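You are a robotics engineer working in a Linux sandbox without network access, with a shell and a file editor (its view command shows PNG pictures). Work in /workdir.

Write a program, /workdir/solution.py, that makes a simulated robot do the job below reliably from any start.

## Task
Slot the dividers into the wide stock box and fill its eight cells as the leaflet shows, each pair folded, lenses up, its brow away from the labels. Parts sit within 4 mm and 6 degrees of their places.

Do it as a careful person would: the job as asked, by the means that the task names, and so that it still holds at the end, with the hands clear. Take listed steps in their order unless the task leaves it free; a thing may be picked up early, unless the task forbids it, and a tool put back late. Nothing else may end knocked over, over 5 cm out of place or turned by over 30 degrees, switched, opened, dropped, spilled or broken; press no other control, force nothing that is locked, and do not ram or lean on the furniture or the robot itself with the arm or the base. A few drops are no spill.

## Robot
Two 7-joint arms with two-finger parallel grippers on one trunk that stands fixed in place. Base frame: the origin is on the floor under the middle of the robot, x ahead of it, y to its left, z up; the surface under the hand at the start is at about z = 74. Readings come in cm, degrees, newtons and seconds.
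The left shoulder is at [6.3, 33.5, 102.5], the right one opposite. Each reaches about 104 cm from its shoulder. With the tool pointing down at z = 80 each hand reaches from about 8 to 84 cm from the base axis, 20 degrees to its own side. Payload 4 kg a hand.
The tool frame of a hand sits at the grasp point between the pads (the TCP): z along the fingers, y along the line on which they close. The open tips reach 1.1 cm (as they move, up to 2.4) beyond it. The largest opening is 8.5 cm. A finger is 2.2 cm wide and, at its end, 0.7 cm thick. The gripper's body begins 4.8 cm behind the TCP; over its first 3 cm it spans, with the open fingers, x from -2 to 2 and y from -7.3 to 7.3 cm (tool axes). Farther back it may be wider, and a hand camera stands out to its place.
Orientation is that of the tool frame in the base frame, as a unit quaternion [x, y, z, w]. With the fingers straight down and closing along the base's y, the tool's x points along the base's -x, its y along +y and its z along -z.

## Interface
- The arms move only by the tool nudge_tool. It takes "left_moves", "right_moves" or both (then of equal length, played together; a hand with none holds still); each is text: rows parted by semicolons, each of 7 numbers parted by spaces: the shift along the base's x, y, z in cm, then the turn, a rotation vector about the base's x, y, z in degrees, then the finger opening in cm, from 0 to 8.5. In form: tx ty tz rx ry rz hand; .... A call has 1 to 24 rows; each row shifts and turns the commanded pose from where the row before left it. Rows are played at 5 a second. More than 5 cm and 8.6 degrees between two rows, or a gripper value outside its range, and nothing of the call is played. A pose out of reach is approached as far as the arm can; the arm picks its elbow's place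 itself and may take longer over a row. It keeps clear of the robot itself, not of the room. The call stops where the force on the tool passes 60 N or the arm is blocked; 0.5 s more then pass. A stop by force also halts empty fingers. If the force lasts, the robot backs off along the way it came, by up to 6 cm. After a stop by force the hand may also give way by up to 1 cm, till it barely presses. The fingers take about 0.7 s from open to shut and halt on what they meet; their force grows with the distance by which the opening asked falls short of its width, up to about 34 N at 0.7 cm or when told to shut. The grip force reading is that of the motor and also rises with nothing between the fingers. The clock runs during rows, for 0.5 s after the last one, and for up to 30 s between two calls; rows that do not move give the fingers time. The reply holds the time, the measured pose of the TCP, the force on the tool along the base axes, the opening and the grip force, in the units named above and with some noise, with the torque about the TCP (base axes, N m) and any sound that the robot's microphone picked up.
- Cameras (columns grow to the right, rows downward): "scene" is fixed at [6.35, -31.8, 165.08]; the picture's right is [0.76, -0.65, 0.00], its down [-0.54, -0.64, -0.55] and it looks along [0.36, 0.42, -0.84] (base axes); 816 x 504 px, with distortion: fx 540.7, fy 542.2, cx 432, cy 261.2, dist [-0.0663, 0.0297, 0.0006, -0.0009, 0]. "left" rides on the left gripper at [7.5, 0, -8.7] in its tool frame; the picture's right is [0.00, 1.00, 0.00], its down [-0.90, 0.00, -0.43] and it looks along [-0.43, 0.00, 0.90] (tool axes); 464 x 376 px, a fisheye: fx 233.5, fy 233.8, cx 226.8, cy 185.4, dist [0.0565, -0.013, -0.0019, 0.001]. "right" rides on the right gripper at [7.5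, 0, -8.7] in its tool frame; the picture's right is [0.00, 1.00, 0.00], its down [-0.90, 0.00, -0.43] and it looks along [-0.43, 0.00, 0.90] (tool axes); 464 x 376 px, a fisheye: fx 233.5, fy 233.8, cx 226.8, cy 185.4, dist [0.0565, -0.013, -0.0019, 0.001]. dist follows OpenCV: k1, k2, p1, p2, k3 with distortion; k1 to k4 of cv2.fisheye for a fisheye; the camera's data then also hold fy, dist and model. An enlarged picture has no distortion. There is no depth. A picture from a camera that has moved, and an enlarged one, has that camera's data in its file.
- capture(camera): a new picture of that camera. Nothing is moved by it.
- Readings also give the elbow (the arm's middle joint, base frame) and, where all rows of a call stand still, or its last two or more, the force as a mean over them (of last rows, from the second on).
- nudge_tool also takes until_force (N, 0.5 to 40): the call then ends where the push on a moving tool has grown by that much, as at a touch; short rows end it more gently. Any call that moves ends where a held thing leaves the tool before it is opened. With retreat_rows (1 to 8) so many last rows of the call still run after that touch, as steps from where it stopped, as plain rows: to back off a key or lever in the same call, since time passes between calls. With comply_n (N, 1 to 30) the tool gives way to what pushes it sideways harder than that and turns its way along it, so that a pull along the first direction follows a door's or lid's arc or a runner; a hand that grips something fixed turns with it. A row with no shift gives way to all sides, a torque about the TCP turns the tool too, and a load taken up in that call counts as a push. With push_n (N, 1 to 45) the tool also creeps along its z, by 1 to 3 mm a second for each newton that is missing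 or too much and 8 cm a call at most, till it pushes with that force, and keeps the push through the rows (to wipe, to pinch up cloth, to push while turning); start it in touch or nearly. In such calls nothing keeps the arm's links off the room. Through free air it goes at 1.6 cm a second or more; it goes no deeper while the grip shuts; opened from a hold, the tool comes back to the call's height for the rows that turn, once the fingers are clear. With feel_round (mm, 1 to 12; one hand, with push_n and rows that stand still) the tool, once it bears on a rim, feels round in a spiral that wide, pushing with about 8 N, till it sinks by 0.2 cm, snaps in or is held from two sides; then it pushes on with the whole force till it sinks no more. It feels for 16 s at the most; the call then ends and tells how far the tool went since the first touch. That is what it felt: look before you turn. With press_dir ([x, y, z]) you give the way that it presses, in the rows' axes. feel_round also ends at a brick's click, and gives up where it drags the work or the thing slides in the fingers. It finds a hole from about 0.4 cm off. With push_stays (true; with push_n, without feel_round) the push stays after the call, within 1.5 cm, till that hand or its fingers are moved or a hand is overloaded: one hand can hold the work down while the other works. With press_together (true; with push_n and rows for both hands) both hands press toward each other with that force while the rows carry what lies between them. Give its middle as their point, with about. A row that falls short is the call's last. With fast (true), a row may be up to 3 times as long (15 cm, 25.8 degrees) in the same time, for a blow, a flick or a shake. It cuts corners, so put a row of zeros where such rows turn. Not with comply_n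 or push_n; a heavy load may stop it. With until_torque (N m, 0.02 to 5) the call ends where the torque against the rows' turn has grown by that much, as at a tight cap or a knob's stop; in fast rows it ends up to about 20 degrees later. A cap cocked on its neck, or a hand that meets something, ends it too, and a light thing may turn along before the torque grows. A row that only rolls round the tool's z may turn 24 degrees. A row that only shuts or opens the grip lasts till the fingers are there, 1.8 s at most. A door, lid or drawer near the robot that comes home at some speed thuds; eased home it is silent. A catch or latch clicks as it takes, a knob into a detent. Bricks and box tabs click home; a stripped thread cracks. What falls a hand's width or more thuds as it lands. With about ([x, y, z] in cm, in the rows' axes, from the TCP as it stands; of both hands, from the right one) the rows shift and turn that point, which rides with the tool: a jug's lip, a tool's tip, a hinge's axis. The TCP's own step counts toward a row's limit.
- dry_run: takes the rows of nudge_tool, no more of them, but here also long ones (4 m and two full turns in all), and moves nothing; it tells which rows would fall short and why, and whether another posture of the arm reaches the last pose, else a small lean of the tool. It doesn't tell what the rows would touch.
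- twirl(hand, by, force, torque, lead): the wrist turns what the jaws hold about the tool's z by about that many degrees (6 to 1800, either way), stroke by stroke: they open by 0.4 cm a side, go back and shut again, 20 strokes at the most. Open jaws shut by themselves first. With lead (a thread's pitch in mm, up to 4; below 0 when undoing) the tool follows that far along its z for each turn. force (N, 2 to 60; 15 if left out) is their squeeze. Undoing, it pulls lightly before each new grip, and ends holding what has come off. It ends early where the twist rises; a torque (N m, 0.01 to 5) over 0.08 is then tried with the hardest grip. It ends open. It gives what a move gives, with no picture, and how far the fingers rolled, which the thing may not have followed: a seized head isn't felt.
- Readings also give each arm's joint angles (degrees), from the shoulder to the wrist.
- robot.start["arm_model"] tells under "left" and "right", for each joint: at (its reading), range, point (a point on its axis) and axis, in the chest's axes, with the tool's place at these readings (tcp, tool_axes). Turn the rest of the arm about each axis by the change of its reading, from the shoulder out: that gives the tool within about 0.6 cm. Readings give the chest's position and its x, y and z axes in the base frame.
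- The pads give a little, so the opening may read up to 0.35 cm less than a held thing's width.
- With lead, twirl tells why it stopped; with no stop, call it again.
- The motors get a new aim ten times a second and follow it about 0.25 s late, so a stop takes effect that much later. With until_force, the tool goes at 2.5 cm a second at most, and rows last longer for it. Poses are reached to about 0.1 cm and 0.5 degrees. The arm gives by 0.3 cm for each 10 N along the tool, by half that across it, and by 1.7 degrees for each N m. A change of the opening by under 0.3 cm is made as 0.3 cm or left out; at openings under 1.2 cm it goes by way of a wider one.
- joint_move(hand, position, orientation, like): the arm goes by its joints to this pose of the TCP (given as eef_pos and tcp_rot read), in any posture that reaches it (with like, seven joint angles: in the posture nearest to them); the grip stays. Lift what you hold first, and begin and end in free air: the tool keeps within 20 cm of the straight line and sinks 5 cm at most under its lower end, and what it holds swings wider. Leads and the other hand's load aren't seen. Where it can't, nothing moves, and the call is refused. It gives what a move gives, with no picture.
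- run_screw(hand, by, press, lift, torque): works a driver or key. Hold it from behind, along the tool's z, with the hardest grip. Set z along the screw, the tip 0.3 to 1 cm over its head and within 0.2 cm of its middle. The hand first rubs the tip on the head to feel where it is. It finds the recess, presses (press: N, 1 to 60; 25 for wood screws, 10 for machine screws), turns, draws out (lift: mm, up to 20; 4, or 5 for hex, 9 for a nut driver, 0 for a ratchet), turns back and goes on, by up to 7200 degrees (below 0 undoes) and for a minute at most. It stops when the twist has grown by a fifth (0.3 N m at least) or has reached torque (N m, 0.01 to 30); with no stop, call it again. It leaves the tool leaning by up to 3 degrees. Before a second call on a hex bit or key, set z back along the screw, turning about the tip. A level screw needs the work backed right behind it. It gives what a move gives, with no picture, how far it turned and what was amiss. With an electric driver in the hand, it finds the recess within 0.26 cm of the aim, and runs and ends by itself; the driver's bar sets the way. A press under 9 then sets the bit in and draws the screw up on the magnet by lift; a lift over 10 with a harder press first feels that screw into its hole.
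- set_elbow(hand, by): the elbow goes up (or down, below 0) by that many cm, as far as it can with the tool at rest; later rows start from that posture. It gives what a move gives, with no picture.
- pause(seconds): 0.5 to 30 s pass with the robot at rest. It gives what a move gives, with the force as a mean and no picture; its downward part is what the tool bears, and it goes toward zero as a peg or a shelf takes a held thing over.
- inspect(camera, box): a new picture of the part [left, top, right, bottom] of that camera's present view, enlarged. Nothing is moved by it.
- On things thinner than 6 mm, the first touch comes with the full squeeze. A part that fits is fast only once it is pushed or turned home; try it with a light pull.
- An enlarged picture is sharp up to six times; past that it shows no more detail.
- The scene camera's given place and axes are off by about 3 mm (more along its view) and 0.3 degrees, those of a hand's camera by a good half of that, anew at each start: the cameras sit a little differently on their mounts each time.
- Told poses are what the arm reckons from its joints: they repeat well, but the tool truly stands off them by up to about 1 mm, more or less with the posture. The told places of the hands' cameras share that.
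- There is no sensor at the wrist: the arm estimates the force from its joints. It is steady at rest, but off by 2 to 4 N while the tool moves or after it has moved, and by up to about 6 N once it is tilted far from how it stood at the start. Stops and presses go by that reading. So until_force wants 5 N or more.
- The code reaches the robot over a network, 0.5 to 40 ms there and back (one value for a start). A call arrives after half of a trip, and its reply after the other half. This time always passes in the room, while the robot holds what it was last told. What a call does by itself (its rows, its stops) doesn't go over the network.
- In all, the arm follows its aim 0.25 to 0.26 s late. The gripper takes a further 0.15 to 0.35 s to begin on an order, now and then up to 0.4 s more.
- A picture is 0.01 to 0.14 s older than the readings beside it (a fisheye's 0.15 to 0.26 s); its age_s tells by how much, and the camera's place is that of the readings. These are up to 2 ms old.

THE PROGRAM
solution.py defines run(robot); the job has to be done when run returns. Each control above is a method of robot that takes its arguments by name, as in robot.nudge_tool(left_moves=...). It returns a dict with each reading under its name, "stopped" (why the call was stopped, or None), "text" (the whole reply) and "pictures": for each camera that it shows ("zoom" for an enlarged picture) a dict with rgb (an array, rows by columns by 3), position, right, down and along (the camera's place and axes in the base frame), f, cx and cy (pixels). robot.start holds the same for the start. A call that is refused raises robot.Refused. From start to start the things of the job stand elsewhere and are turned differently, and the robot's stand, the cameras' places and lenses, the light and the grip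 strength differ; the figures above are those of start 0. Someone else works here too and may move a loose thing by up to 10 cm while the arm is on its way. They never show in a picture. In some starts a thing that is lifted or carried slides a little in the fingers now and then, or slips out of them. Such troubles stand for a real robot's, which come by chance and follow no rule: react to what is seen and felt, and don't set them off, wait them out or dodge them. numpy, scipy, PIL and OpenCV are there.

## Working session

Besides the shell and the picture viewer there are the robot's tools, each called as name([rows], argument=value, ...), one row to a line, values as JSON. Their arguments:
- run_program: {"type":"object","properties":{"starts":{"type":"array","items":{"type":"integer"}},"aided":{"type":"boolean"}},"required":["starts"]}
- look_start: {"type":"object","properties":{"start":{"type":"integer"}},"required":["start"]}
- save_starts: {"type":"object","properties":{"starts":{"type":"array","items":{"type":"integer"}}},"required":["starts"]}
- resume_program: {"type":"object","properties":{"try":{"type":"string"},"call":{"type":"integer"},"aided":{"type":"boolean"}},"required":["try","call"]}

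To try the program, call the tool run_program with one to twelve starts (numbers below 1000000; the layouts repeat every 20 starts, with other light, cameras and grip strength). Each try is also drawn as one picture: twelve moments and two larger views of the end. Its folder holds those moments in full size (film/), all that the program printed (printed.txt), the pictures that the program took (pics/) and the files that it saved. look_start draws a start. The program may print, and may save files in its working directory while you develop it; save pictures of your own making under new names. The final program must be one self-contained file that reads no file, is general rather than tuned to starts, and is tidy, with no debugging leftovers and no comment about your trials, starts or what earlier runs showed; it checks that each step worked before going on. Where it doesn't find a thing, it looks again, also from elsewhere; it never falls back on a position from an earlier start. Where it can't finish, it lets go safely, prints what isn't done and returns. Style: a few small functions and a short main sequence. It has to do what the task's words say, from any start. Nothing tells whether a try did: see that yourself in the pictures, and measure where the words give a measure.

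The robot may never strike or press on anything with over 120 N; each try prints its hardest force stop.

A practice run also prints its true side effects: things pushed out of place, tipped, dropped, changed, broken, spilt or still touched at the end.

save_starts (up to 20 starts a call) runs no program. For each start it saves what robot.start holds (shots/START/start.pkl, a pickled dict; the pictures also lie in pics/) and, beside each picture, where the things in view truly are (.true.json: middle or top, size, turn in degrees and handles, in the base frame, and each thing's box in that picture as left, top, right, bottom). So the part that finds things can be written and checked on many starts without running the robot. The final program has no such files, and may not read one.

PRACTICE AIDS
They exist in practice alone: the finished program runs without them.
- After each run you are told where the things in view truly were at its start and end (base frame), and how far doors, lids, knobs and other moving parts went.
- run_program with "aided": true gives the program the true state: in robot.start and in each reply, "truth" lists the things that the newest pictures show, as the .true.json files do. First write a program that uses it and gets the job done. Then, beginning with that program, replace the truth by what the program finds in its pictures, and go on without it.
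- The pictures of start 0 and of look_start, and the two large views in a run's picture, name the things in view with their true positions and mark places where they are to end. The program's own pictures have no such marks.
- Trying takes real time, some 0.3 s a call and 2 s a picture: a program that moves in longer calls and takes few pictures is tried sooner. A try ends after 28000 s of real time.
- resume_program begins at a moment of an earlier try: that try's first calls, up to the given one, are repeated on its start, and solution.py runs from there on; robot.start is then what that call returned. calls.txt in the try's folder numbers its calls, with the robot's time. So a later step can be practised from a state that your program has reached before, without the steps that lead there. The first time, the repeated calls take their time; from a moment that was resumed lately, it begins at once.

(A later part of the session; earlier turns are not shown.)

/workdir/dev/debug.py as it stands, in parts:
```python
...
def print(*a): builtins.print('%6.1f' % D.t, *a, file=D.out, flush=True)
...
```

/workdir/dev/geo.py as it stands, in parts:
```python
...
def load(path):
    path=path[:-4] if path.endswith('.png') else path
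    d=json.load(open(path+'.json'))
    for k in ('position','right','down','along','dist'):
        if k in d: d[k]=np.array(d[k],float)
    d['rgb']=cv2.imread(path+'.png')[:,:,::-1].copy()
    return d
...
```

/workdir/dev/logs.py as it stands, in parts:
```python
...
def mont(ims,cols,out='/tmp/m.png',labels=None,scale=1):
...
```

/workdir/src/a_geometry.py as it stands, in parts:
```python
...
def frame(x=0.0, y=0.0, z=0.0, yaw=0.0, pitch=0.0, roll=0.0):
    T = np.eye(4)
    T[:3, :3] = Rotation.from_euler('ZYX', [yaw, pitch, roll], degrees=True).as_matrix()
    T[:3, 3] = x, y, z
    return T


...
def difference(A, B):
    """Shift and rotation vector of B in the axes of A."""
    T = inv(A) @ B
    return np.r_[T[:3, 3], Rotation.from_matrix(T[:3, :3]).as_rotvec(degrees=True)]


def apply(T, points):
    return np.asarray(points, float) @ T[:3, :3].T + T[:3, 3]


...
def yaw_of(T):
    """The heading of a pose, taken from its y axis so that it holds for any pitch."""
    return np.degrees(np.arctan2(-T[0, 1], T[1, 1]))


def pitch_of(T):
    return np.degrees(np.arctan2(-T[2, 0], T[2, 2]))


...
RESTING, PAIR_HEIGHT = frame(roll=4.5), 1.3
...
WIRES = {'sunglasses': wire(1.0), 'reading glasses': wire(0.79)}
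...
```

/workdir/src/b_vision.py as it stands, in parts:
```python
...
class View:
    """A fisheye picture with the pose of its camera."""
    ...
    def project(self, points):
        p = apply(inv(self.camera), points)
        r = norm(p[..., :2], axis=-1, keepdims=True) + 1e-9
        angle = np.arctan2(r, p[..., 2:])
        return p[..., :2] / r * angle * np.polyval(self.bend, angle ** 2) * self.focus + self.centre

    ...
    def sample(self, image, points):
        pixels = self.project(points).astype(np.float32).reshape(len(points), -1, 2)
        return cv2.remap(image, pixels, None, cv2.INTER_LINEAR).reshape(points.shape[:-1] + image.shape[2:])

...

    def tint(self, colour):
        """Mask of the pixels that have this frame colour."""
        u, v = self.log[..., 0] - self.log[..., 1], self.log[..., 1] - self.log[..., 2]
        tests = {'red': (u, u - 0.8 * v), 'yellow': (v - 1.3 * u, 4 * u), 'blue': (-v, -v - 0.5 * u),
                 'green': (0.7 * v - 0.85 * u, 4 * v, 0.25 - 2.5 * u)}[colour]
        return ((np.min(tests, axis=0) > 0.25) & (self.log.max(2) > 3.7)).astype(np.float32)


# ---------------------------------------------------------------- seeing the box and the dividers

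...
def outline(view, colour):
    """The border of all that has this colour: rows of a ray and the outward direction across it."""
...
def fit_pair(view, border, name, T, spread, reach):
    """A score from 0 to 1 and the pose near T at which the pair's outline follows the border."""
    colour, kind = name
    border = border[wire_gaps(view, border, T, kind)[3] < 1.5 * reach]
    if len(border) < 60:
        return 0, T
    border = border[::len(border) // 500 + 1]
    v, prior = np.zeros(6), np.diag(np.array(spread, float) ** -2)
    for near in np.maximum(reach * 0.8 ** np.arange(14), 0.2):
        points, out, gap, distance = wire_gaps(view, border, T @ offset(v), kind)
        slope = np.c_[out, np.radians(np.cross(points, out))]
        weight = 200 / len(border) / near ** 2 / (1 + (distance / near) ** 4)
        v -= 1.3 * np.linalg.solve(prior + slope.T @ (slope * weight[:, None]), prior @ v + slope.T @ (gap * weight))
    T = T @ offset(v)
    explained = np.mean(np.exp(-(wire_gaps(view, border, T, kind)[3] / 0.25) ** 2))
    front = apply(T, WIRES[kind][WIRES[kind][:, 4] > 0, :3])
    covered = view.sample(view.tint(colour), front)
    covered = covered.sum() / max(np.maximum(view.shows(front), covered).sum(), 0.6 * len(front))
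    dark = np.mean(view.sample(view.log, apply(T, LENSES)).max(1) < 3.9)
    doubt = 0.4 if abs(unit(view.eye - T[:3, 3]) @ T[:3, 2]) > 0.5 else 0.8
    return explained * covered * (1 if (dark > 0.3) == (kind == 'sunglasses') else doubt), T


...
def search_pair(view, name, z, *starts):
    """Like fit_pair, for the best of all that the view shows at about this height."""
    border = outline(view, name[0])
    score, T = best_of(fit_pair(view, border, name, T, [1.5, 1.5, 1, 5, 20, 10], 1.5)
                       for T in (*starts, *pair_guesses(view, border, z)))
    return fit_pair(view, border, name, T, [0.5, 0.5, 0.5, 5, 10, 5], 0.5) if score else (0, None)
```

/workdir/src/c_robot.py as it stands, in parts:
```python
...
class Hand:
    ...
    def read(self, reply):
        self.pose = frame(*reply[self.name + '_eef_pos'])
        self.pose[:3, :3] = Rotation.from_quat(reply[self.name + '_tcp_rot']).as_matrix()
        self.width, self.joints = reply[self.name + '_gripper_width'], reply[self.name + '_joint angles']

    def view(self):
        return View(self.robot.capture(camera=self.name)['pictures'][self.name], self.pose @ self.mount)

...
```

```bash
cd /workdir; cat dev/brief.sh dev/show.py dev/logs.py dev/pdata.py dev/t19.py; ls runs | tail -20; cat start0/pics/000_right.json; python -c "
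import pickle
s=pickle.load(open('shots/0/start.pkl','rb'))
import pprint
pprint.pprint(s['arm_model'])
print([k for k in s])
"
```

```text
#!/bin/bash
grep -v '    ends\|^left_\|^right_\|^r$\|^[a-z_]*$' /workdir/runs/$1/out.txt | cut -c1-170 | sed 's/row [0-9]* (.* hand): the force.*//; s/ box $//; s/ t: .*//'
import sys; sys.path.insert(0,'/workdir/dev')
from logs import *
ims=[];lab=[];cache={}
cols,scale=int(sys.argv[1]),float(sys.argv[2])
for a in sys.argv[3:]:
    r,i=a.split(':')
    if r not in cache: cache[r]=log(r)
    for k in i.split(','):
        e=cache[r][int(k)]; ims.append(e['pic']['rgb']); lab.append('%s %s %s'%(r,k,e['tag']))
mont(ims,cols,labels=lab,scale=scale)
import pickle, cv2, numpy as np, glob
def log(run):
    L=pickle.load(open(glob.glob(f'/workdir/runs/{run}/log.pkl')[0],'rb'))
    for e in L:
        p=e['pic']; p['rgb']=cv2.imdecode(p.pop('png'),1)[:,:,::-1].copy()
        for k in ('position','right','down','along','dist'):
            if k in p: p[k]=np.array(p[k],float)
    return L
def mont(ims,cols,out='/tmp/m.png',labels=None,scale=1):
    if scale!=1: ims=[cv2.resize(i,None,fx=scale,fy=scale,interpolation=cv2.INTER_AREA if scale<1 else cv2.INTER_CUBIC) for i in ims]
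    h=max(i.shape[0] for i in ims); w=max(i.shape[1] for i in ims); rows=(len(ims)+cols-1)//cols
    M=np.zeros((rows*h,cols*w,3),np.uint8)
    for k,i in enumerate(ims):
        i=np.ascontiguousarray(i[:,:,::-1] if i.ndim==3 else np.dstack([i]*3))
        if labels: cv2.putText(i,str(labels[k]),(4,14),0,0.5,(0,0,255),1)
        M[k//cols*h:k//cols*h+i.shape[0],k%cols*w:k%cols*w+i.shape[1]]=i
    cv2.imwrite(out,M)
# collect overhead looks at pairs with the truth
import sys; sys.path.insert(0,'/workdir/dev')
from logs import *
import pickle
out=[]
for run in sys.argv[2:]:
    L=log(run); seen={}
    for i,e in enumerate(L):
        if e['tag']!='locate_pair': continue
        eye=(e['tool']@e['mount'])[:3,3]
        for t in e['truth']:
            if t['name']==e['cur'] and np.hypot(*(eye[:2]-t['centre'][:2]))<8:
                k=(t['name'],tuple(t['centre']),e['hand'])
                if seen.get(k,0)<1: out.append(dict(run=run,i=i,pic=e['pic'],cam=e['tool']@e['mount'],box=e['box'],t=t))
                seen[k]=seen.get(k,0)+1
pickle.dump(out,open(sys.argv[1],'wb')); print(len(out))
import sys; sys.path.insert(0,'/workdir/dev'); sys.path.insert(0,'/workdir')
from logs import *
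exec(open('/workdir/src/a_geometry.py').read()); exec(open('/workdir/src/b_vision.py').read())
ims=[]
for a in sys.argv[1:]:
    r,i=a.split(':'); e=log(r)[int(i)]; v=View(e['pic'],e['tool']@e['mount']); hd=yaw_of(e['tool']@DOWN); Ln=32.9
    for t in e['truth']:
        if t['name']!='white divider' or t['foot_top_z'][1]>79.3: continue
        T=frame(*t['centre'][:2],t['foot_top_z'][1],hd+(t['yaw']-hd+90)%180-90); x,y,z=apply(inv(T),v.eye)
        if not 7.5<abs(y)<10.5: continue
        T=divider_in_planes(T,Ln,[sight_plane(v,T,Ln,-.45,.45),(0,0,1,-T[2,3]+0.12)])
        xs=np.arange(-10,7,0.025); ys=np.arange(-1,2.5,0.025)*np.sign(y)
        P=np.stack(np.broadcast_arrays(xs[None]+Ln/2,ys[:,None],0),-1)
        c=v.sample(v.log,apply(T,P)); ims.append(np.clip(np.exp(c)-8,0,255).astype(np.uint8))
        l=c.mean(2); print(a,'profile across at -3',l[20:100:4,240:320].mean(1).round(2))
mont(ims,2)
013_start19
013_start2
013_start4
013_start5
013_start6
013_start7
014_start0
014_start11
014_start17
014_start2
015_start20
015_start22
015_start31
015_start37
016_start20
016_start21
016_start22
016_start24
016_start31
016_start37
{"position": [45.97, -9.22, 109.15], "right": [-0.0006, 1.0, -0.0016], "down": [0.9011, 0.0012, 0.4336], "along": [0.4336, -0.0012, -0.9011], "f": 233.5, "cx": 226.8, "cy": 185.4, "fy": 233.8, "dist": [0.0565, -0.013, -0.0019, 0.001], "model": "fisheye", "age_s": 0.17}{'left': {'at': [31.74, 31.37, 66.72, 86.96, -29.03, 80.71, -143.4],
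          'axis': [[0.0, 0.0, -1.0],
                   [0.5261, 0.8504, 0.0],
                   [0.4427, -0.2739, 0.8538],
                   [-0.4591, 0.7487, 0.4782],
                   [0.7926, 0.5883, -0.1602],
                   [-0.5961, 0.8029, -0.001],
                   [0.0016, 0.0, -1.0]],
          'point': [[6.0, 33.0, -12.84],
                    [6.28, 33.46, 0.0],
                    [15.93, 28.24, 17.96],
                    [25.54, 22.0, 35.62],
                    [42.35, 33.78, 31.98],
                    [50.76, 40.0, 30.28],
                    [50.8, 39.98, 13.53]],
          'range': [[-175.0, 175.0],
                    [-126.0, 126.0],
                    [-175.0, 175.0],
                    [2.0, 145.0],
                    [-175.0, 175.0],
                    [-117.0, 117.0],
                    [-175.0, 175.0]],
          'slides': [False, False, False, False, False, False, False],
          'tcp': [50.82, 39.98, -0.67],
          'tool_axes': [[-1.0, 0.0002, -0.0016],
                        [0.0002, 1.0, 0.0],
                        [0.0016, 0.0, -1.0]]},
 'right': {'at': [9.26, 35.76, -32.42, 69.52, 18.68, 79.69, 139.99],
           'axis': [[0.0, 0.0, 1.0],
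                    [-0.161, 0.987, 0.0],
                    [-0.5768, -0.0941, -0.8114],
                    [-0.5652, 0.7631, 0.3133],
                    [-0.7543, -0.6319, 0.1783],
                    [-0.6424, 0.7664, -0.0018],
                    [-0.0017, 0.001, 1.0]],
           'point': [[6.0, -33.0, -12.84],
                     [6.09, -33.53, 0.0],
                     [18.32, -32.18, 17.07],
                     [30.1, -29.72, 34.34],
                     [45.46, -16.06, 30.83],
                     [53.44, -9.35, 28.94],
                     [53.46, -9.35, 12.19]],
           'range': [[-175.0, 175.0],
                     [-126.0, 126.0],
                     [-175.0, 175.0],
                     [2.0, 145.0],
                     [-175.0, 175.0],
                     [-117.0, 117.0],
                     [-175.0, 175.0]],
           'slides': [False, False, False, False, False, False, False],
           'tcp': [53.48, -9.37, -2.01],
           'tool_axes': [[-1.0, 0.0007, -0.0017],
                         [0.0007, 1.0, -0.001],
                         [0.0017, -0.001, -1.0]]}}
['stopped', 'text', 't', 'left_eef_pos', 'left_tcp_rot', 'left_ft_force', 'left_torque', 'left_gripper_width', 'left_gripper_force', 'left_joint angles', 'left_elbow', 'right_eef_pos', 'right_tcp_rot', 'right_ft_force', 'right_torque', 'right_gripper_width', 'right_gripper_force', 'right_joint angles', 'right_elbow', 'chest position', 'chest axes', 'pictures', 'arm_model']
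```

```bash
cd /workdir; grep -v "ends\|box support" runs/016_start31/out.txt | sed -n '/sunglasses/,$p' | cut -c1-170 | head -130
```

```text
 232.0 == blue sunglasses call 149
 236.7   located score 0.90 to cell [-0.38 19.51 -1.31 -179.36 8.58 -11.46] err [-0.09 0.02 0.56 -179.89] tilt 172/5 box 
 236.7   plan left grasp [-1.08 3.45 0.06] axis [-0.50 -0.11 0.86] flip False place ('[8.47 27.00 -0.49]', -90)
 240.0   confirm 0.53 [-0.19 -0.11 -0.05 -1.43 -7.84 -1.54] err [-0.28 0.15 0.60 -178.42] tilt 176/5
 242.1   confirm 0.50 [0.25 -0.34 -0.01 -1.87 -6.25 -2.71] err [-0.00 0.46 0.63 -175.59] tilt 173/5
 249.9   held score 0.59 [-0.05 0.20 0.26 4.13 -0.19 2.24] w 5.08 err [-0.86 0.14 -0.36 176.31] tilt 90/92 box 
 254.1     stop call 161 left [63.1, 36.9, 77.77] F [-0.7, 3.0, 0.9] w 5.08 row 8 (left hand): the force on the tool changed 
 255.2     stop call 162 left [63.13, 36.9, 77.75] F [-0.2, 3.8, 1.1] w 5.08 row 1 (left hand): the force on the tool changed 
 255.2     feel left 0.62 w 5.08
 262.9   located score 0.87 to cell [1.34 19.50 -1.22 -178.51 -12.04 13.47] err [0.13 -0.00 0.65 -179.75] tilt 170/5 box 
 262.9   plan left grasp [-2.03 -3.44 0.26] axis [0.97 0.05 0.25] flip False place ('[10.19 26.99 -0.53]', 90)
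 266.0     SHORT left [56.10 42.52 86.39] [59.46 43.21 78.79] [-33 49 -23 145 2 -71 15] [28 15 -6] t: 266.0
left_eef_pos: [56.1, 42.52, 86.39]
left_tcp_rot: [0.855, 0.085, 0.512, -0.003]
left_ft_force: [-1.7, 1.1, 0.2]
left_torque: [0.17, -0.47, 0.05]
left_gripper_width: 5.72
left_gripper_force: 0.1
left_joint angles: [-33.3, 48.9, -22.9, 145.0, 2.0, -71.1, 14.6]
left_elbow: [32.02, 50.8, 130.31]
 266.0 blue sunglasses: the left hand was stopped on its way
 268.7   located score 0.88 to cell [1.36 19.51 -1.18 -178.20 -12.13 14.65] err [0.14 -0.00 0.69 -179.71] tilt 169/5 box 
 268.7   plan left grasp [-1.53 -3.44 0.26] axis [0.97 0.05 0.25] flip False place ('[10.20 26.99 -0.53]', 90)
 272.9   confirm 0.65 [-0.15 -0.06 0.06 -2.10 -3.16 -0.45] err [-0.02 0.03 0.67 -178.89] tilt 168/5
 274.7   confirm 0.62 [0.11 -0.07 0.01 -1.05 2.46 1.09] err [0.07 0.13 0.64 -179.77] tilt 170/5
 282.6   held score 0.76 [0.25 0.02 0.01 2.09 -14.16 -2.23] w 4.69 err [1.04 0.05 0.26 179.05] tilt 104/76 box 
 293.1   located score 0.82 to cell [0.01 19.81 -1.21 -10.18 62.91 -2.22] err [0.00 0.11 0.19 -0.16] tilt 63/60 box 
 293.1   plan left grasp [-1.38 3.39 0.53] axis [0.71 0.09 -0.70] flip False place ('[8.86 27.29 -2.37]', 0)
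 296.0   confirm 0.92 [0.18 -0.10 -0.03 1.25 0.84 4.21] err [0.06 0.01 0.02 0.60] tilt 64/60
 297.9   confirm 0.90 [-0.02 0.02 -0.02 0.41 -0.23 -0.02] err [0.04 0.02 0.03 0.22] tilt 64/60
 300.3     stop call 194 left [64.39, 44.05, 82.19] F [1.1, -0.7, 0.7] w 3.52 row 2 (left hand): the held thing left the tool; 
 300.3 blue sunglasses: the left hand was stopped on its way
 308.2   located score 0.86 to cell [1.55 21.35 -1.38 -29.60 61.48 34.59] err [-0.05 0.15 0.14 -0.68] tilt 64/60 box 
 308.2   plan left grasp [-1.30 3.40 0.45] axis [0.87 0.07 -0.50] flip False place ('[10.40 28.84 -2.22]', 0)
 311.2   confirm 0.92 [0.10 -0.06 -0.01 0.54 -1.19 1.84] err [0.01 0.12 0.04 -0.33] tilt 63/60
 313.1   confirm 0.93 [-0.01 -0.02 -0.02 0.30 0.35 0.11] err [0.01 0.09 0.04 -0.55] tilt 63/60
 319.2   held score 0.93 [-0.05 0.02 0.02 -0.40 0.22 0.06] w 4.88 err [-0.01 -0.02 0.04 -0.18] tilt 5/5 box 
 323.2     feel left 0.24 w 4.88
 336.2   located score 0.91 to cell [1.53 21.26 -2.07 -1.48 7.14 42.55] err [0.03 0.02 -0.05 0.26] tilt 6/5 box 
 336.2   plan left grasp [-1.30 3.40 0.45] axis [0.00 0.13 -0.99] flip False place None
 340.9   confirm 0.89 [-0.08 0.02 -0.02 0.03 -4.66 -0.34] err [-0.04 -0.02 -0.07 -0.08] tilt 5/5
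 342.7   confirm 0.88 [0.07 0.01 0.04 -0.10 -0.71 0.25] err [-0.00 0.03 -0.03 0.18] tilt 5/5
 348.0   held score 0.91 [-0.02 -0.00 -0.00 0.95 0.43 0.02] w 4.99 err [0.01 0.01 0.06 -0.38] tilt 4/4 box 
 352.1     feel left 0.18 w 4.99
 357.7   located score 0.85 to cell [0.15 -0.04 0.67 179.22 0.07 -13.13] err [0.21 -0.11 0.57 179.65] tilt 171/5 box [0.06 -0.10 -0.09 -0.41]
 357.7 blue sunglasses: no hand can take it where it lies
 357.7 == green sunglasses call 233
 364.9   located score 0.90 to cell [-2.06 -33.46 2.35 -1.31 -9.21 -5.43] err [0.05 0.10 0.01 0.06] tilt 9/5 box 
 364.9   plan right grasp [-1.30 3.35 0.67] axis [0.00 0.22 -0.97] flip False place None
 367.2   confirm 0.91 [-0.02 -0.03 0.10 0.42 6.10 0.22] err [0.01 0.07 0.11 0.33] tilt 5/5
 369.1   confirm 0.92 [-0.04 -0.01 -0.04 0.17 1.16 -0.39] err [-0.03 0.07 0.07 -0.06] tilt 4/5
 371.1 green sunglasses: the fingers did not close on it
 375.9     SHORT right [54.26 -11.27 86.05] [55.04 -11.21 88.20] [10 36 -8 96 -16 40 -10] [50 15 -20] t: 375.9
left_eef_pos: [37.93, 55.3, 98.34]
left_tcp_rot: [1.0, 0.0, 0.0, -0.002]
left_ft_force: [-0.2, -0.8, -0.3]
left_torque: [0.13, -0.04, -0.1]
left_gripper_width: 8.51
left_gripper_force: 0.0
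left_joint angles: [-84.6, 47.1, -92.5, 100.1, -132.5, -85.0, 165.5]
left_elbow: [7.69, 63.42, 131.59]
 378.6   located score 0.89 to cell [-0.97 -31.39 2.23 0.22 -8.90 2.46] err [-0.04 0.17 0.05 0.06] tilt 10/5 box 
 378.6   plan left grasp [-1.30 3.37 0.67] axis [0.00 0.13 -0.99] flip False place None
 387.3   confirm 0.92 [0.05 -0.11 0.07 -0.12 5.14 -0.06] err [0.01 0.06 0.12 -0.01] tilt 6/5
 389.2   confirm 0.92 [0.04 0.01 -0.03 -0.03 2.43 -0.28] err [0.04 0.07 0.09 -0.30] tilt 5/5
 391.2     stop call 254 left [55.73, -8.17, 79.89] F [0.8, 0.2, 9.7] w 1.47 row 3 (left hand): the held thing left the tool; 
 391.2 green sunglasses: the fingers did not close on it
 395.1     SHORT left [55.23 -9.00 87.09] [55.42 -9.05 87.76] [33 67 -50 39 -125 -95 116] [70 -46 49] t: 395.1
left_eef_pos: [55.23, -9.0, 87.09]
left_tcp_rot: [0.994, 0.021, 0.038, -0.104]
left_ft_force: [-0.5, 0.5, 0.4]
left_torque: [-0.1, 0.06, -0.02]
left_gripper_width: 2.0
left_gripper_force: 0.0
left_joint angles: [33.2, 67.4, -50.4, 39.0, -125.3, -94.6, 115.5]
left_elbow: [38.8, 12.5, 119.1]

 401.8   TRUTH moved blue sunglasses [63.9, 20.5, 76.6] [63.8, 21.7, 76.6] -90.0 5
 403.0   located score 0.89 to cell [-0.39 -29.78 2.14 0.93 -7.40 7.36] err [-0.04 0.08 0.09 0.01] tilt 9/5 box 
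 403.0   plan right grasp [-0.91 -3.32 0.86] axis [0.26 -0.19 -0.95] flip False place None
 405.4   confirm 0.90 [-0.00 -0.05 0.05 -0.21 2.66 -0.04] err [-0.05 0.02 0.13 -0.05] tilt 7/5
 407.2   confirm 0.90 [-0.01 -0.01 0.03 -0.12 1.56 -0.05] err [-0.06 0.01 0.16 -0.11] tilt 6/5
 409.1 green sunglasses: the fingers did not close on it
 413.8     SHORT right [54.89 -12.42 85.74] [55.53 -12.06 87.93] [41 33 15 105 13 27 -33] [47 33 -27] t: 413.8
left_eef_pos: [38.1, 55.27, 98.2]
left_tcp_rot: [1.0, -0.003, -0.001, -0.001]
left_ft_force: [-0.9, -0.8, -0.7]
left_torque: [-0.01, -0.04, -0.06]
left_gripper_width: 2.0
left_gripper_force: 0.0
left_joint angles: [-84.2, 47.3, -92.2, 99.9, -132.4, -85.1, 165.7]
left_elbow: [7.89, 63.52, 13
 416.3   located score 0.89 to cell [1.75 -30.52 2.14 -0.23 -7.68 4.10] err [-0.02 0.13 0.03 -0.33] tilt 9/5 box 
 416.3   plan right grasp [-0.91 -3.36 0.87] axis [0.26 -0.10 -0.96] flip False place None
 418.6   confirm 0.90 [0.01 -0.04 0.06 0.49 2.92 -0.16] err [-0.01 0.08 0.09 -0.44] tilt 7/5
 420.4   confirm 0.89 [-0.03 0.02 0.06 -0.31 1.74 -0.03] err [-0.04 0.09 0.15 -0.49] tilt 5/5
 422.1 green sunglasses: the fingers did not close on it
 425.8     SHORT right [56.93 -13.53 85.77] [57.37 -13.28 86.81] [32 33 9 103 8 26 -28] [47 27 -24] t: 425.8
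left_eef_pos: [38.1, 55.27, 98.2]
left_tcp_rot: [1.0, -0.003, -0.001, -0.001]
left_ft_force: [0.6, -0.2, -0.9]
left_torque: [0.02, 0.23, 0.0]
left_gripper_width: 2.0
left_gripper_force: 0.0
left_joint angles: [-84.2, 47.3, -92.2, 99.9, -132.4, -85.1, 165.7]
left_elbow: [7.89, 63.52, 131.5]

 428.4   located score 0.89 to cell [2.40 -32.13 2.96 -178.57 -5.02 11.01] err [0.13 -0.04 0.72 179.75] tilt 171/5 box 
 428.4   plan left grasp [-1.75 -3.49 0.01] axis [0.71 0.14 0.69] flip True place ('[10.57 29.29 -1.06]', 90)
 437.2     SHORT left [46.27 20.52 91.68] [55.81 -8.24 80.64] [-19 83 -122 122 -91 -117 175] [51 -53 -122] t: 437.2
left_eef_pos: [46.27, 20.52, 91.68]
left_tcp_rot: [-0.663, 0.726, -0.127, 0.131]
left_ft_force: [-1.4, 0.3, -2.1]
left_torque: [0.04, -0.37, -0.01]
left_gripper_width: 5.72
left_gripper_force: 0.1
left_joint angles: [-18.9, 83.2, -121.7, 121.7, -91.3, -117.2, 175.2]
left_elbow: [45.0, 48.0,
 437.2 green sunglasses: the left hand was stopped on its way
 441.2     stop call 288 left [40.4, 44.27, 96.66] F [0.1, 0.7, -0.9] w 5.72 row 14 (left hand): the arm was blocked; the comm
 443.6     stop call 289 left [40.25, 46.05, 97.09] F [1.1, 0.6, 0.1] w 5.72 row 4 (left hand): the arm was blocked; the comma
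 445.4     stop call 290 left [40.24, 46.08, 97.12] F [0.2, -0.8, -0.6] w 5.72 row 3 (left hand): the arm was blocked (upper arm
 449.1     stop call 291 left [40.31, 46.59, 97.2] F [1.0, 0.7, -0.5] w 5.72 row 4 (left hand): the arm was blocked (upper arm
 451.7     stop call 292 left [39.65, 48.9, 97.48] F [0.6, 0.2, 0.1] w 5.72 row 4 (left hand): the arm was blocked (upper arm
 453.7     stop call 293 left [39.41, 50.95, 97.91] F [0.6, -0.2, -0.7] w 5.72 row 4 (left hand): the arm was blocked (upper arm
 485.6 survey 10
 488.7   located score 0.88 to cell [2.30 -32.06 2.23 -0.09 -6.50 3.25] err [0.03 0.08 -0.01 -0.17] tilt 8/5 box 
 488.7   plan left grasp [-1.30 3.40 0.45] axis [0.00 0.03 -1.00] flip False place None
 497.9   confirm 0.92 [-0.02 -0.10 0.05 -0.23 4.29 0.18] err [0.00 -0.02 0.03 -0.01] tilt 5/5
 499.8   confirm 0.92 [0.05 0.02 0.01 0.37 1.55 -0.15] err [0.05 0.00 0.05 -0.15] tilt 4/5
```

```bash
cd /workdir; cat > dev/t20.py <<'EOF'
import sys; sys.path.insert(0,'/workdir/dev'); sys.path.insert(0,'/workdir')
from logs import *
exec(open('/workdir/src/a_geometry.py').read()); exec(open('/workdir/src/b_vision.py').read())
Dd=pickle.load(open('/workdir/dev/pdata.pkl','rb'))
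def truth_pose(t):
    return frame(*t['centre'],t['yaw']+90)@RESTING
if __name__=='__main__':
    ims=[];lab=[];seen=set()
    for k,d in enumerate(Dd):
        t=d['t']; 
        if t['tilt']>7: continue
        inb=t['centre'][2]>76.5
        key=(t['name'],inb)
        if key in seen: continue
        seen.add(key)
        v=View(d['pic'],d['cam']); T=truth_pose(t); c,kind=t['name'].split(' ',1)
        s,F=search_pair(v,(c,kind),T[2,3],T)
        u=v.project(T[:3,3][None])[0].astype(int)
        im=cv2.resize(d['pic']['rgb'][u[1]-40:u[1]+40,u[0]-90:u[0]+90],None,fx=2.6,fy=2.6,interpolation=cv2.INTER_CUBIC)
        m=cv2.resize(v.tint(c)[u[1]-40:u[1]+40,u[0]-90:u[0]+90],None,fx=2.6,fy=2.6,interpolation=cv2.INTER_NEAREST)
        im=np.ascontiguousarray(im); cv2.drawContours(im,cv2.findContours(m.astype(np.uint8),cv2.RETR_LIST,1)[0],-1,(255,255,255),1)
        ims.append(im); lab.append('%d %s %.2f p%.0f'%(k,t['name'][:10],s,pitch_of(F)))
    mont(ims,3,labels=lab)
EOF
python dev/t20.py
```

```text
(no output)
```

View /tmp/m.png

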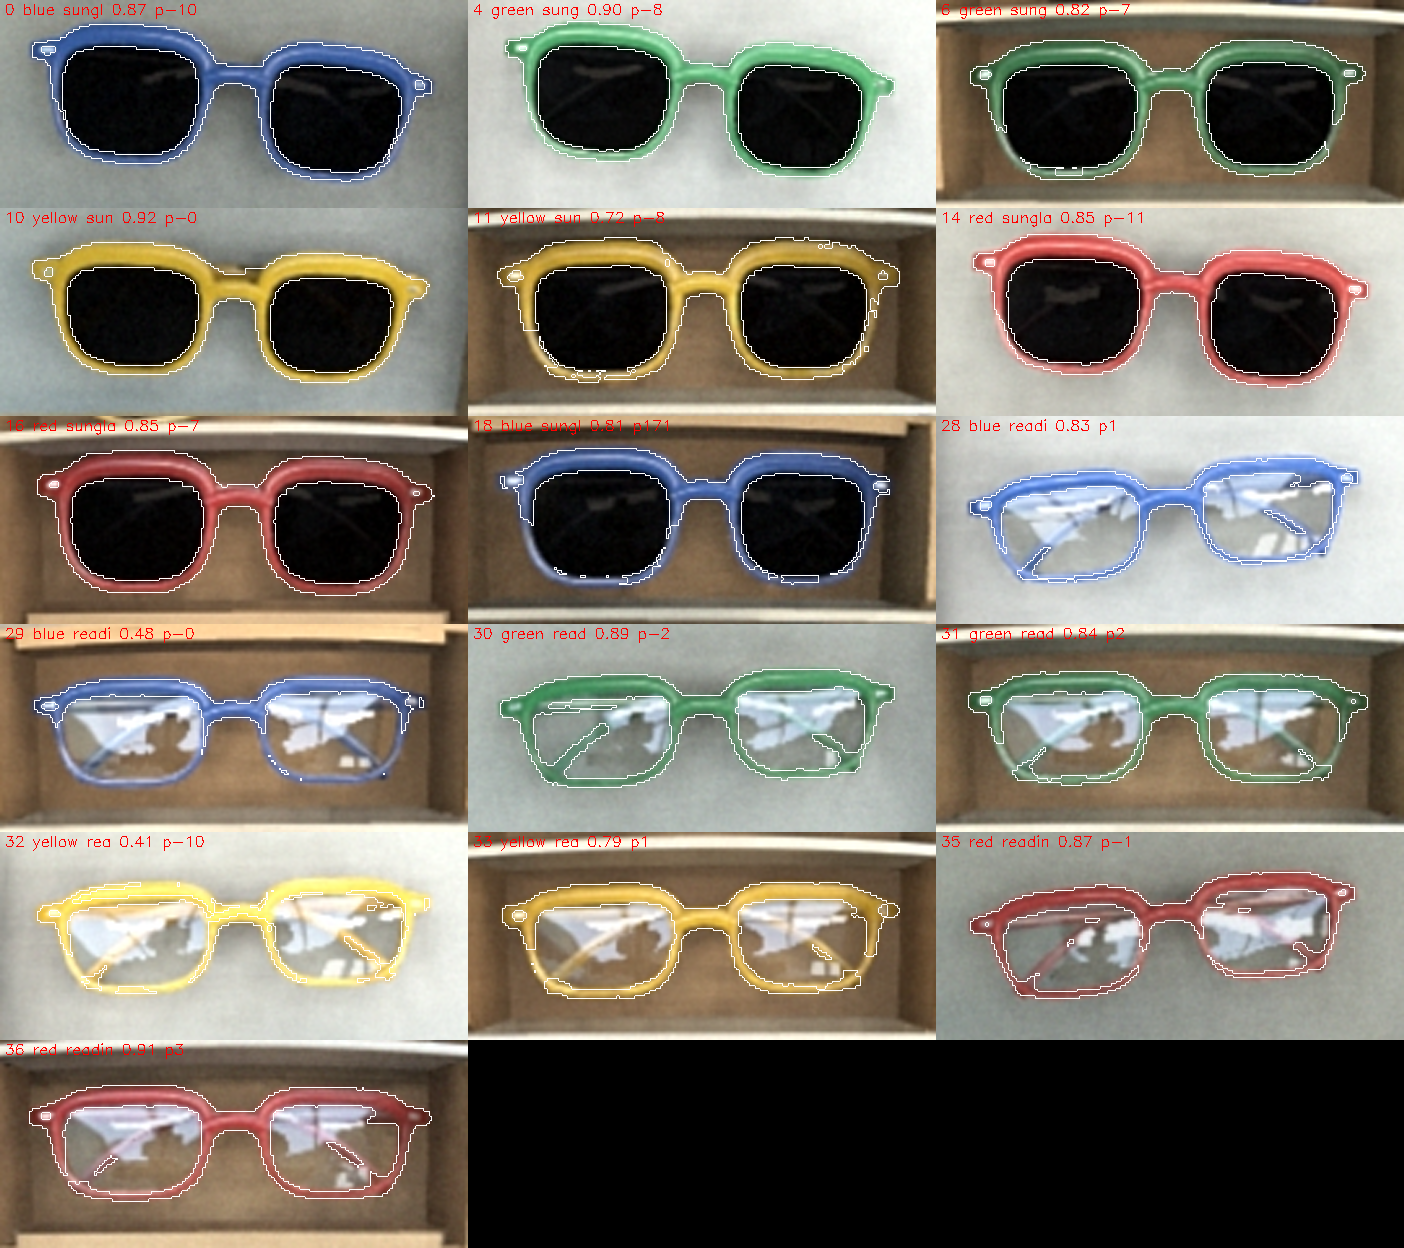

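```bash
cd /workdir; cat > dev/t21.py <<'EOF'
import sys; sys.path.insert(0,'/workdir/dev')
from t20 import *
# chroma of the frames (at brow, lower rim) and of the ground round it, by colour and ground
rows={}
for d in Dd:
    t=d['t']
    if t['tilt']>7: continue
    v=View(d['pic'],d['cam']); T=truth_pose(t); c,kind=t['name'].split(' ',1)
    s,F=fit_pair(v,outline(v,c),(c,kind),T,[.3,.3,.01,.1,.1,3],0.6)
    W=WIRES[kind]; W=W[W[:,4]>0]; sc=1 if kind=='sunglasses' else .79
    brow=W[W[:,0]>1.8*sc,:3]; low=W[W[:,0]<-1.7*sc,:3]
    f=lambda P:(lambda l:np.median(np.c_[l[:,0]-l[:,1],l[:,1]-l[:,2],l.max(1)],0))(v.sample(v.log,apply(F,P)))
    rows.setdefault((c,kind[:3],t['centre'][2]>76.5),[]).append(np.r_[f(brow),f(low),f(low-[.55,0,0])])
np.set_printoptions(precision=2,suppress=True,linewidth=200)
for k in sorted(rows):
    r=np.array(rows[k]); print(k,len(r)); print('   min',r.min(0)); print('   max',r.max(0))
EOF
python dev/t21.py
```

```text
('blue', 'rea', False) 4
   min [-0.29 -0.44  5.13 -0.17 -0.3   5.01 -0.02  0.01  5.05]
   max [-0.24 -0.4   5.49 -0.1  -0.28  5.37  0.15  0.1   5.5 ]
('blue', 'rea', True) 18
   min [-0.23 -0.41  4.71 -0.04 -0.21  4.51  0.18  0.25  4.39]
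   max [-0.13 -0.33  5.36  0.08 -0.13  5.13  0.36  0.36  4.99]
('blue', 'sun', False) 13
   min [-0.3  -0.48  4.86 -0.23 -0.37  4.64 -0.03  0.03  4.77]
   max [-0.19 -0.41  5.24 -0.06 -0.27  5.04  0.06  0.05  5.12]
('blue', 'sun', True) 5
   min [-0.23 -0.39  4.78 -0.08 -0.24  4.37  0.11  0.11  4.17]
   max [-0.12 -0.32  5.2   0.03 -0.19  4.93  0.21  0.21  4.69]
('green', 'rea', False) 4
   min [-0.52  0.28  4.81 -0.34  0.24  4.73 -0.04  0.03  4.82]
   max [-0.42  0.34  5.12 -0.22  0.26  5.04  0.06  0.06  5.2 ]
('green', 'rea', True) 8
   min [-0.41  0.25  4.56 -0.21  0.25  4.51  0.18  0.26  4.45]
   max [-0.27  0.34  5.08 -0.07  0.33  5.04  0.3   0.37  4.98]
('green', 'sun', False) 11
   min [-0.56  0.27  5.04 -0.4   0.22  4.87 -0.02  0.03  4.97]
   max [-0.36  0.51  5.4  -0.21  0.41  5.22  0.13  0.11  5.39]
('green', 'sun', True) 29
   min [-0.41  0.25  4.37 -0.27  0.22  4.36  0.05  0.15  4.07]
   max [-0.29  0.34  5.03 -0.14  0.35  4.95  0.36  0.38  4.86]
('red', 'rea', False) 10
   min [ 0.68 -0.01  4.73  0.41  0.03  4.64 -0.02  0.05  4.51]
   max [0.91 0.04 5.19 0.6  0.13 5.07 0.37 0.39 5.01]
('red', 'rea', True) 6
   min [ 0.58 -0.02  4.75  0.49  0.08  4.71  0.17  0.22  4.29]
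   max [0.66 0.05 5.35 0.54 0.12 5.27 0.26 0.35 4.95]
('red', 'sun', False) 14
   min [ 0.64  0.01  5.14  0.44  0.03  4.9  -0.    0.02  4.87]
   max [1.11 0.08 5.51 0.8  0.12 5.28 0.19 0.2  5.29]
('red', 'sun', True) 34
   min [0.56 0.   4.77 0.43 0.03 4.63 0.16 0.24 4.15]
   max [0.7  0.06 5.37 0.72 0.11 5.18 0.3  0.33 5.46]
('yellow', 'rea', False) 6
   min [0.02 0.65 5.46 0.06 0.39 5.39 0.   0.04 5.07]
   max [0.34 1.06 5.57 0.29 0.65 5.55 0.16 0.12 5.39]
('yellow', 'rea', True) 7
   min [0.17 0.68 5.07 0.17 0.52 4.88 0.21 0.26 4.43]
   max [0.35 0.81 5.56 0.36 0.74 5.46 0.43 0.44 5.01]
('yellow', 'sun', False) 7
   min [ 0.15  0.85  5.26  0.16  0.56  5.05 -0.05  0.01  4.86]
   max [0.27 0.95 5.47 0.23 0.79 5.35 0.06 0.06 5.11]
('yellow', 'sun', True) 20
   min [0.18 0.65 4.84 0.15 0.47 4.77 0.09 0.17 4.46]
   max [0.34 0.82 5.43 0.31 0.68 5.22 0.26 0.25 4.86]
```

```bash
cd /workdir; python - <<'EOF'
import re
p='src/b_vision.py'; s=open(p).read()
old=s[s.index('    def tint(self, colour):'):s.index('# ---------------------------------------------------------------- seeing the box')]
new='''    def tint(self, colour, least=0.25):
        """Mask of the pixels that have this frame colour, without its blur into the dark."""
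        u, v = self.log[..., 0] - self.log[..., 1], self.log[..., 1] - self.log[..., 2]
        light, clipped = self.log.max(2), self.log[..., 0] > 5.45
        tests = {'red': (u, u - 0.8 * v), 'yellow': (v - 1.3 * u, 4 * u + clipped), 'blue': (-v, -v - 0.5 * u),
                 'green': (0.7 * v - 0.85 * u, 4 * v, 0.25 - 2.5 * u - clipped)}[colour]
        light = light * (np.min(tests, axis=0) > least)
        return (light > np.maximum(cv2.dilate(light, np.ones((3, 3))) - 0.5 / (4 * least), 3.7)).astype(np.float32)


'''
s=s.replace(old,new).replace("covered = view.sample(view.tint(colour), front)","covered = view.sample(view.tint(colour, 0.1), front)")
open(p,'w').write(s)
EOF
cat > dev/t22.py <<'EOF'
import sys; sys.path.insert(0,'/workdir/dev')
from t20 import *
rows={}
for k,d in enumerate(Dd):
    t=d['t']
    if t['tilt']>7: continue
    v=View(d['pic'],d['cam']); T=truth_pose(t); c,kind=t['name'].split(' ',1); b=outline(v,c)
    S=T@frame(.3,.3,0,3)
    s,F=fit_pair(v,b,(c,kind),S,[1.5,1.5,1,5,20,10],1.5); s,F=fit_pair(v,b,(c,kind),F,[.5,.5,.5,5,10,5],.5)
    s2,G=fit_pair(v,b,(c,kind),S,[1.5,1.5,.02,.3,.3,10],1.0)
    s3,H=fit_pair(v,b,(c,kind),frame(*T[:3,3]+[0,0,.5],yaw_of(T),180)@frame(yaw=180)@RESTING,[1.5,1.5,1,5,20,10],1.5)
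    rows.setdefault((c,kind[:3],t['centre'][2]>76.5),[]).append(np.r_[s,difference(T,F),s2,difference(T,G)[[0,1,5]],s3/s])
np.set_printoptions(precision=2,suppress=True,linewidth=200)
for k in sorted(rows):
    r=np.array(rows[k]); print(k,len(r)); print('   min',r.min(0)); print('   max',r.max(0))
EOF
python dev/t22.py
```

```text
('blue', 'rea', False) 4
   min [ 0.87 -0.02 -0.09 -0.03  0.11 -0.77 -0.04  0.87 -0.02 -0.08 -0.01  0.97]
   max [0.91 0.03 0.05 0.09 1.07 1.31 0.11 0.91 0.03 0.04 0.07 0.99]
('blue', 'rea', True) 18
   min [  0.59  -0.03  -0.22  -0.55  -3.69 -22.85  -0.17   0.34  -0.01  -0.2   -0.11   0.97]
   max [ 0.88  0.35  0.23  0.37  5.63 -3.46  1.64  0.87  0.28  0.26  3.59  1.33]
('blue', 'sun', False) 13
   min [ 0.9  -0.09 -0.1  -0.13 -1.26 -7.93 -0.3   0.9  -0.11 -0.11 -0.44  0.98]
   max [0.93 0.05 0.16 0.1  0.01 2.34 0.26 0.93 0.06 0.16 0.27 1.  ]
('blue', 'sun', True) 5
   min [ 0.86 -0.07 -0.07 -0.34 -0.95 -6.17 -0.18  0.83 -0.11 -0.07 -0.36  0.94]
   max [0.9  0.1  0.06 0.   0.01 0.9  0.35 0.9  0.05 0.05 0.38 1.02]
('green', 'rea', False) 4
   min [ 0.89 -0.01 -0.04  0.    0.36 -2.44  0.03  0.88 -0.01 -0.03 -0.11  0.97]
   max [ 0.93  0.1   0.1   0.13  1.43 -1.48  0.3   0.93  0.09  0.12  0.21  1.  ]
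('green', 'rea', True) 8
   min [ 0.86 -0.13 -0.12  0.01 -0.36 -3.8  -0.77  0.85 -0.13 -0.11 -0.8   0.88]
   max [0.91 0.12 0.1  0.3  1.25 2.13 0.25 0.9  0.1  0.08 0.25 0.98]
('green', 'sun', False) 11
   min [ 0.91 -0.07 -0.03 -0.09 -0.97 -7.97 -0.63  0.91 -0.1  -0.02 -0.59  0.98]
   max [ 0.94  0.07  0.11  0.19  0.08 -3.59  0.26  0.93  0.05  0.1   0.32  1.  ]
('green', 'sun', True) 29
   min [ 0.88 -0.13 -0.08  0.07 -0.69 -6.43 -0.7   0.87 -0.16 -0.09 -0.67  0.91]
   max [ 0.92  0.11  0.26  0.29  1.4  -2.26  0.6   0.91  0.11  0.23  0.56  1.  ]
('red', 'rea', False) 10
   min [ 0.85 -0.1  -0.1   0.14 -1.78 -3.98 -0.4   0.84 -0.11 -0.14 -0.36  0.95]
   max [0.92 0.11 0.1  0.46 1.81 1.11 0.56 0.92 0.13 0.1  0.42 1.01]
('red', 'rea', True) 6
   min [ 0.91 -0.15 -0.05  0.22 -0.59  0.92 -0.24  0.9  -0.13 -0.08 -0.24  0.89]
   max [0.93 0.05 0.16 0.33 1.21 3.34 0.5  0.91 0.07 0.16 0.52 0.96]
('red', 'sun', False) 14
   min [ 0.88 -0.17 -0.01 -0.05 -5.54 -9.12 -0.43  0.86 -0.21 -0.03 -0.48  0.99]
   max [ 0.93  0.05  0.23  0.37  0.04 -4.35  0.43  0.93  0.02  0.22  0.35  1.  ]
('red', 'sun', True) 34
   min [ 0.89 -0.16 -0.04  0.1  -0.86 -6.44 -0.69  0.86 -0.19 -0.05 -0.57  0.94]
   max [ 0.93  0.08  0.23  0.43  0.78 -0.77  0.45  0.92  0.06  0.2   0.49  1.01]
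('yellow', 'rea', False) 6
   min [  0.71  -0.06  -0.16   0.03  -5.68 -11.29  -0.15   0.42  -0.05  -0.15  -0.11   0.93]
   max [0.92 0.06 0.13 0.76 1.31 3.34 1.24 0.92 0.26 0.13 5.37 1.02]
('yellow', 'rea', True) 7
   min [ 0.76 -0.08 -0.09  0.25 -1.85 -8.5  -0.66  0.76 -0.08 -0.09 -0.45  0.88]
   max [0.9  0.04 0.17 0.6  3.1  1.27 0.27 0.89 0.07 0.15 0.52 1.02]
('yellow', 'sun', False) 7
   min [ 0.91 -0.08 -0.07 -0.09 -1.08 -5.18 -0.03  0.9  -0.1  -0.09 -0.04  0.95]
   max [ 0.93  0.03  0.16  0.24 -0.   -1.93  0.26  0.93  0.01  0.15  0.25  1.01]
('yellow', 'sun', True) 20
   min [ 0.81 -0.17 -0.03 -0.   -0.25 -8.17 -1.13  0.78 -0.19 -0.06 -1.12  0.94]
   max [ 0.89  0.16  0.22  0.47  2.84 -3.18  0.55  0.87  0.14  0.16  0.59  1.  ]
```

```bash
cd /workdir; cat > dev/t23.py <<'EOF'
import sys; sys.path.insert(0,'/workdir/dev')
from t20 import *
ims=[];lab=[]
for k,d in enumerate(Dd):
    t=d['t']
    if t['tilt']>7: continue
    v=View(d['pic'],d['cam']); T=truth_pose(t); c,kind=t['name'].split(' ',1); b=outline(v,c)
    S=T@frame(.3,.3,0,3)
    s2,G=fit_pair(v,b,(c,kind),S,[1.5,1.5,.02,.3,.3,10],1.0)
    if s2>0.75 or len(ims)>11: continue
    u=v.project(T[:3,3][None])[0].astype(int); o=u-[90,40]
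    im=cv2.resize(d['pic']['rgb'][u[1]-40:u[1]+40,u[0]-90:u[0]+90],None,fx=2.6,fy=2.6,interpolation=cv2.INTER_CUBIC)
    m=cv2.resize(v.tint(c)[u[1]-40:u[1]+40,u[0]-90:u[0]+90],None,fx=2.6,fy=2.6,interpolation=cv2.INTER_NEAREST)
    im=np.ascontiguousarray(im); cv2.drawContours(im,cv2.findContours(m.astype(np.uint8),cv2.RETR_LIST,1)[0],-1,(0,0,0),1)
    for p in (v.project(apply(G,WIRES[kind][:,:3]))-o+.5)*2.6: im[int(p[1]),int(p[0])]=(255,0,0)
    ims.append(im); lab.append('%d %s %.2f'%(k,d['run'],s2))
mont(ims,3,labels=lab)
EOF
python dev/t23.py
```

```text
Traceback (most recent call last):
  File "/workdir/dev/t23.py", line 15, in <module>
    for p in (v.project(apply(G,WIRES[kind][:,:3]))-o+.5)*2.6: im[int(p[1]),int(p[0])]=(255,0,0)
                                                               ~~^^^^^^^^^^^^^^^^^^^^^
IndexError: index 277 is out of bounds for axis 0 with size 208
```

View /tmp/m.png

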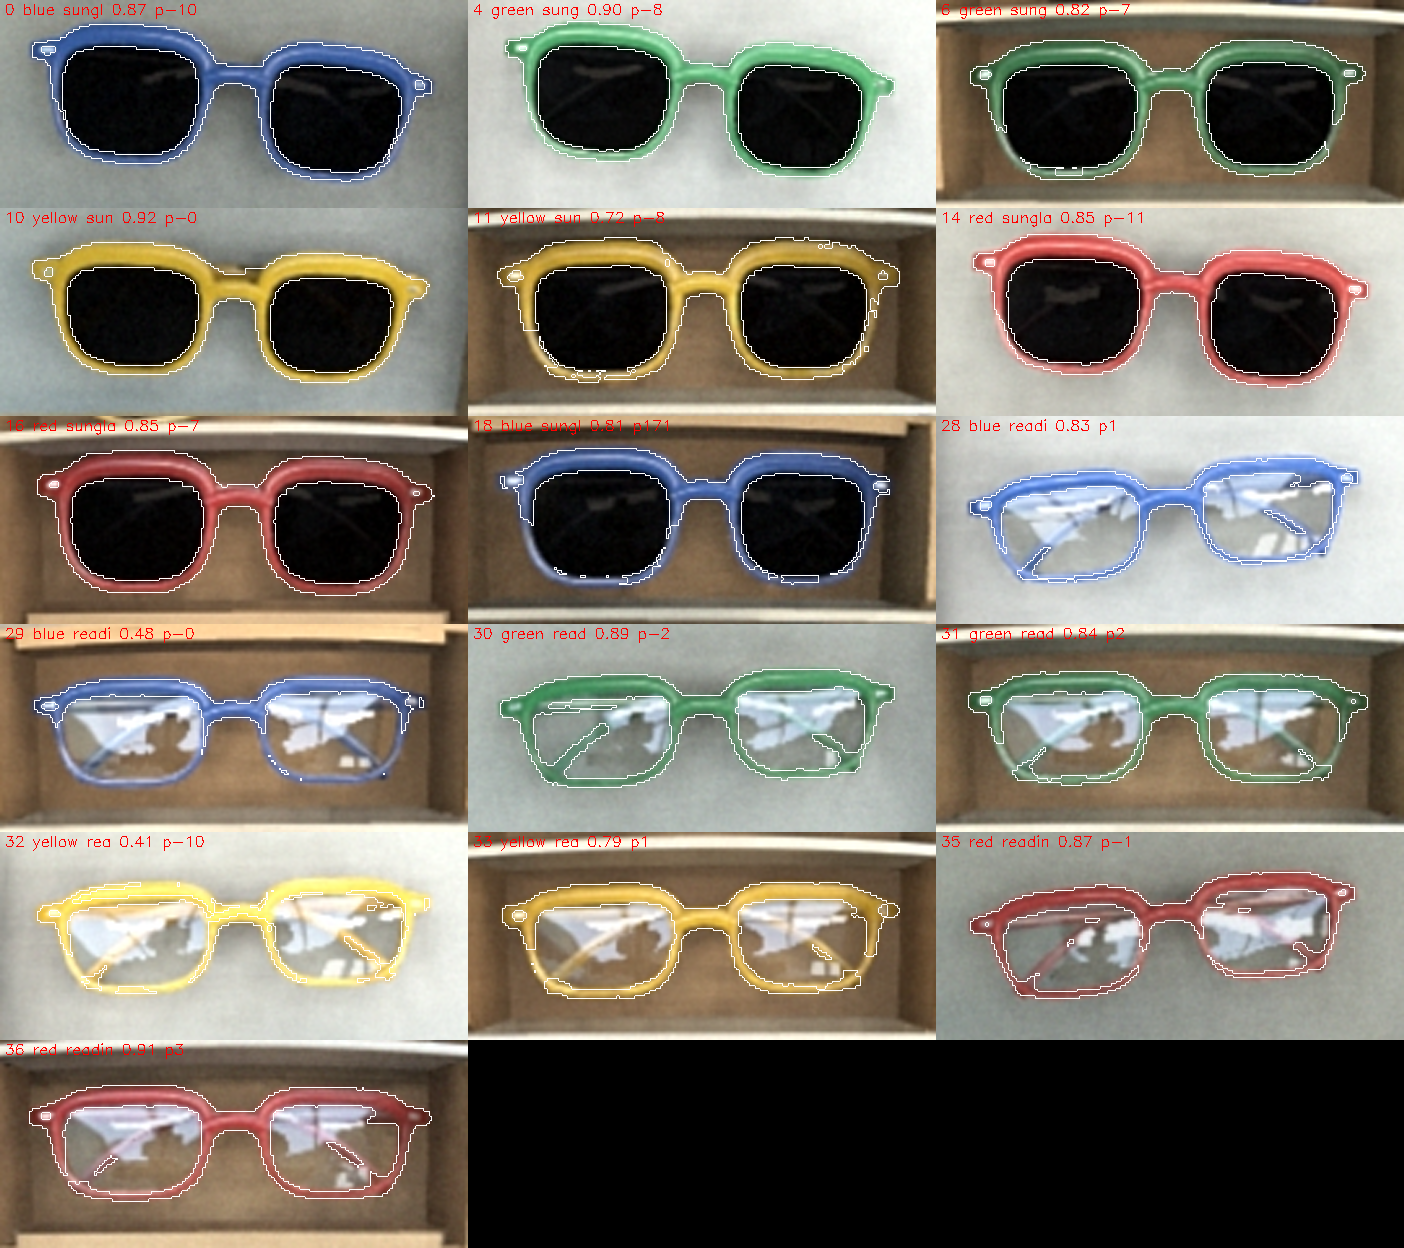

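```bash
cd /workdir; sed -i 's/: im\[int(p\[1\]),int(p\[0\])\]=(255,0,0)/: cv2.circle(im,(int(p[0]),int(p[1])),0,(255,0,0))/' dev/t23.py; python dev/t23.py
```

```text
(no output)
```

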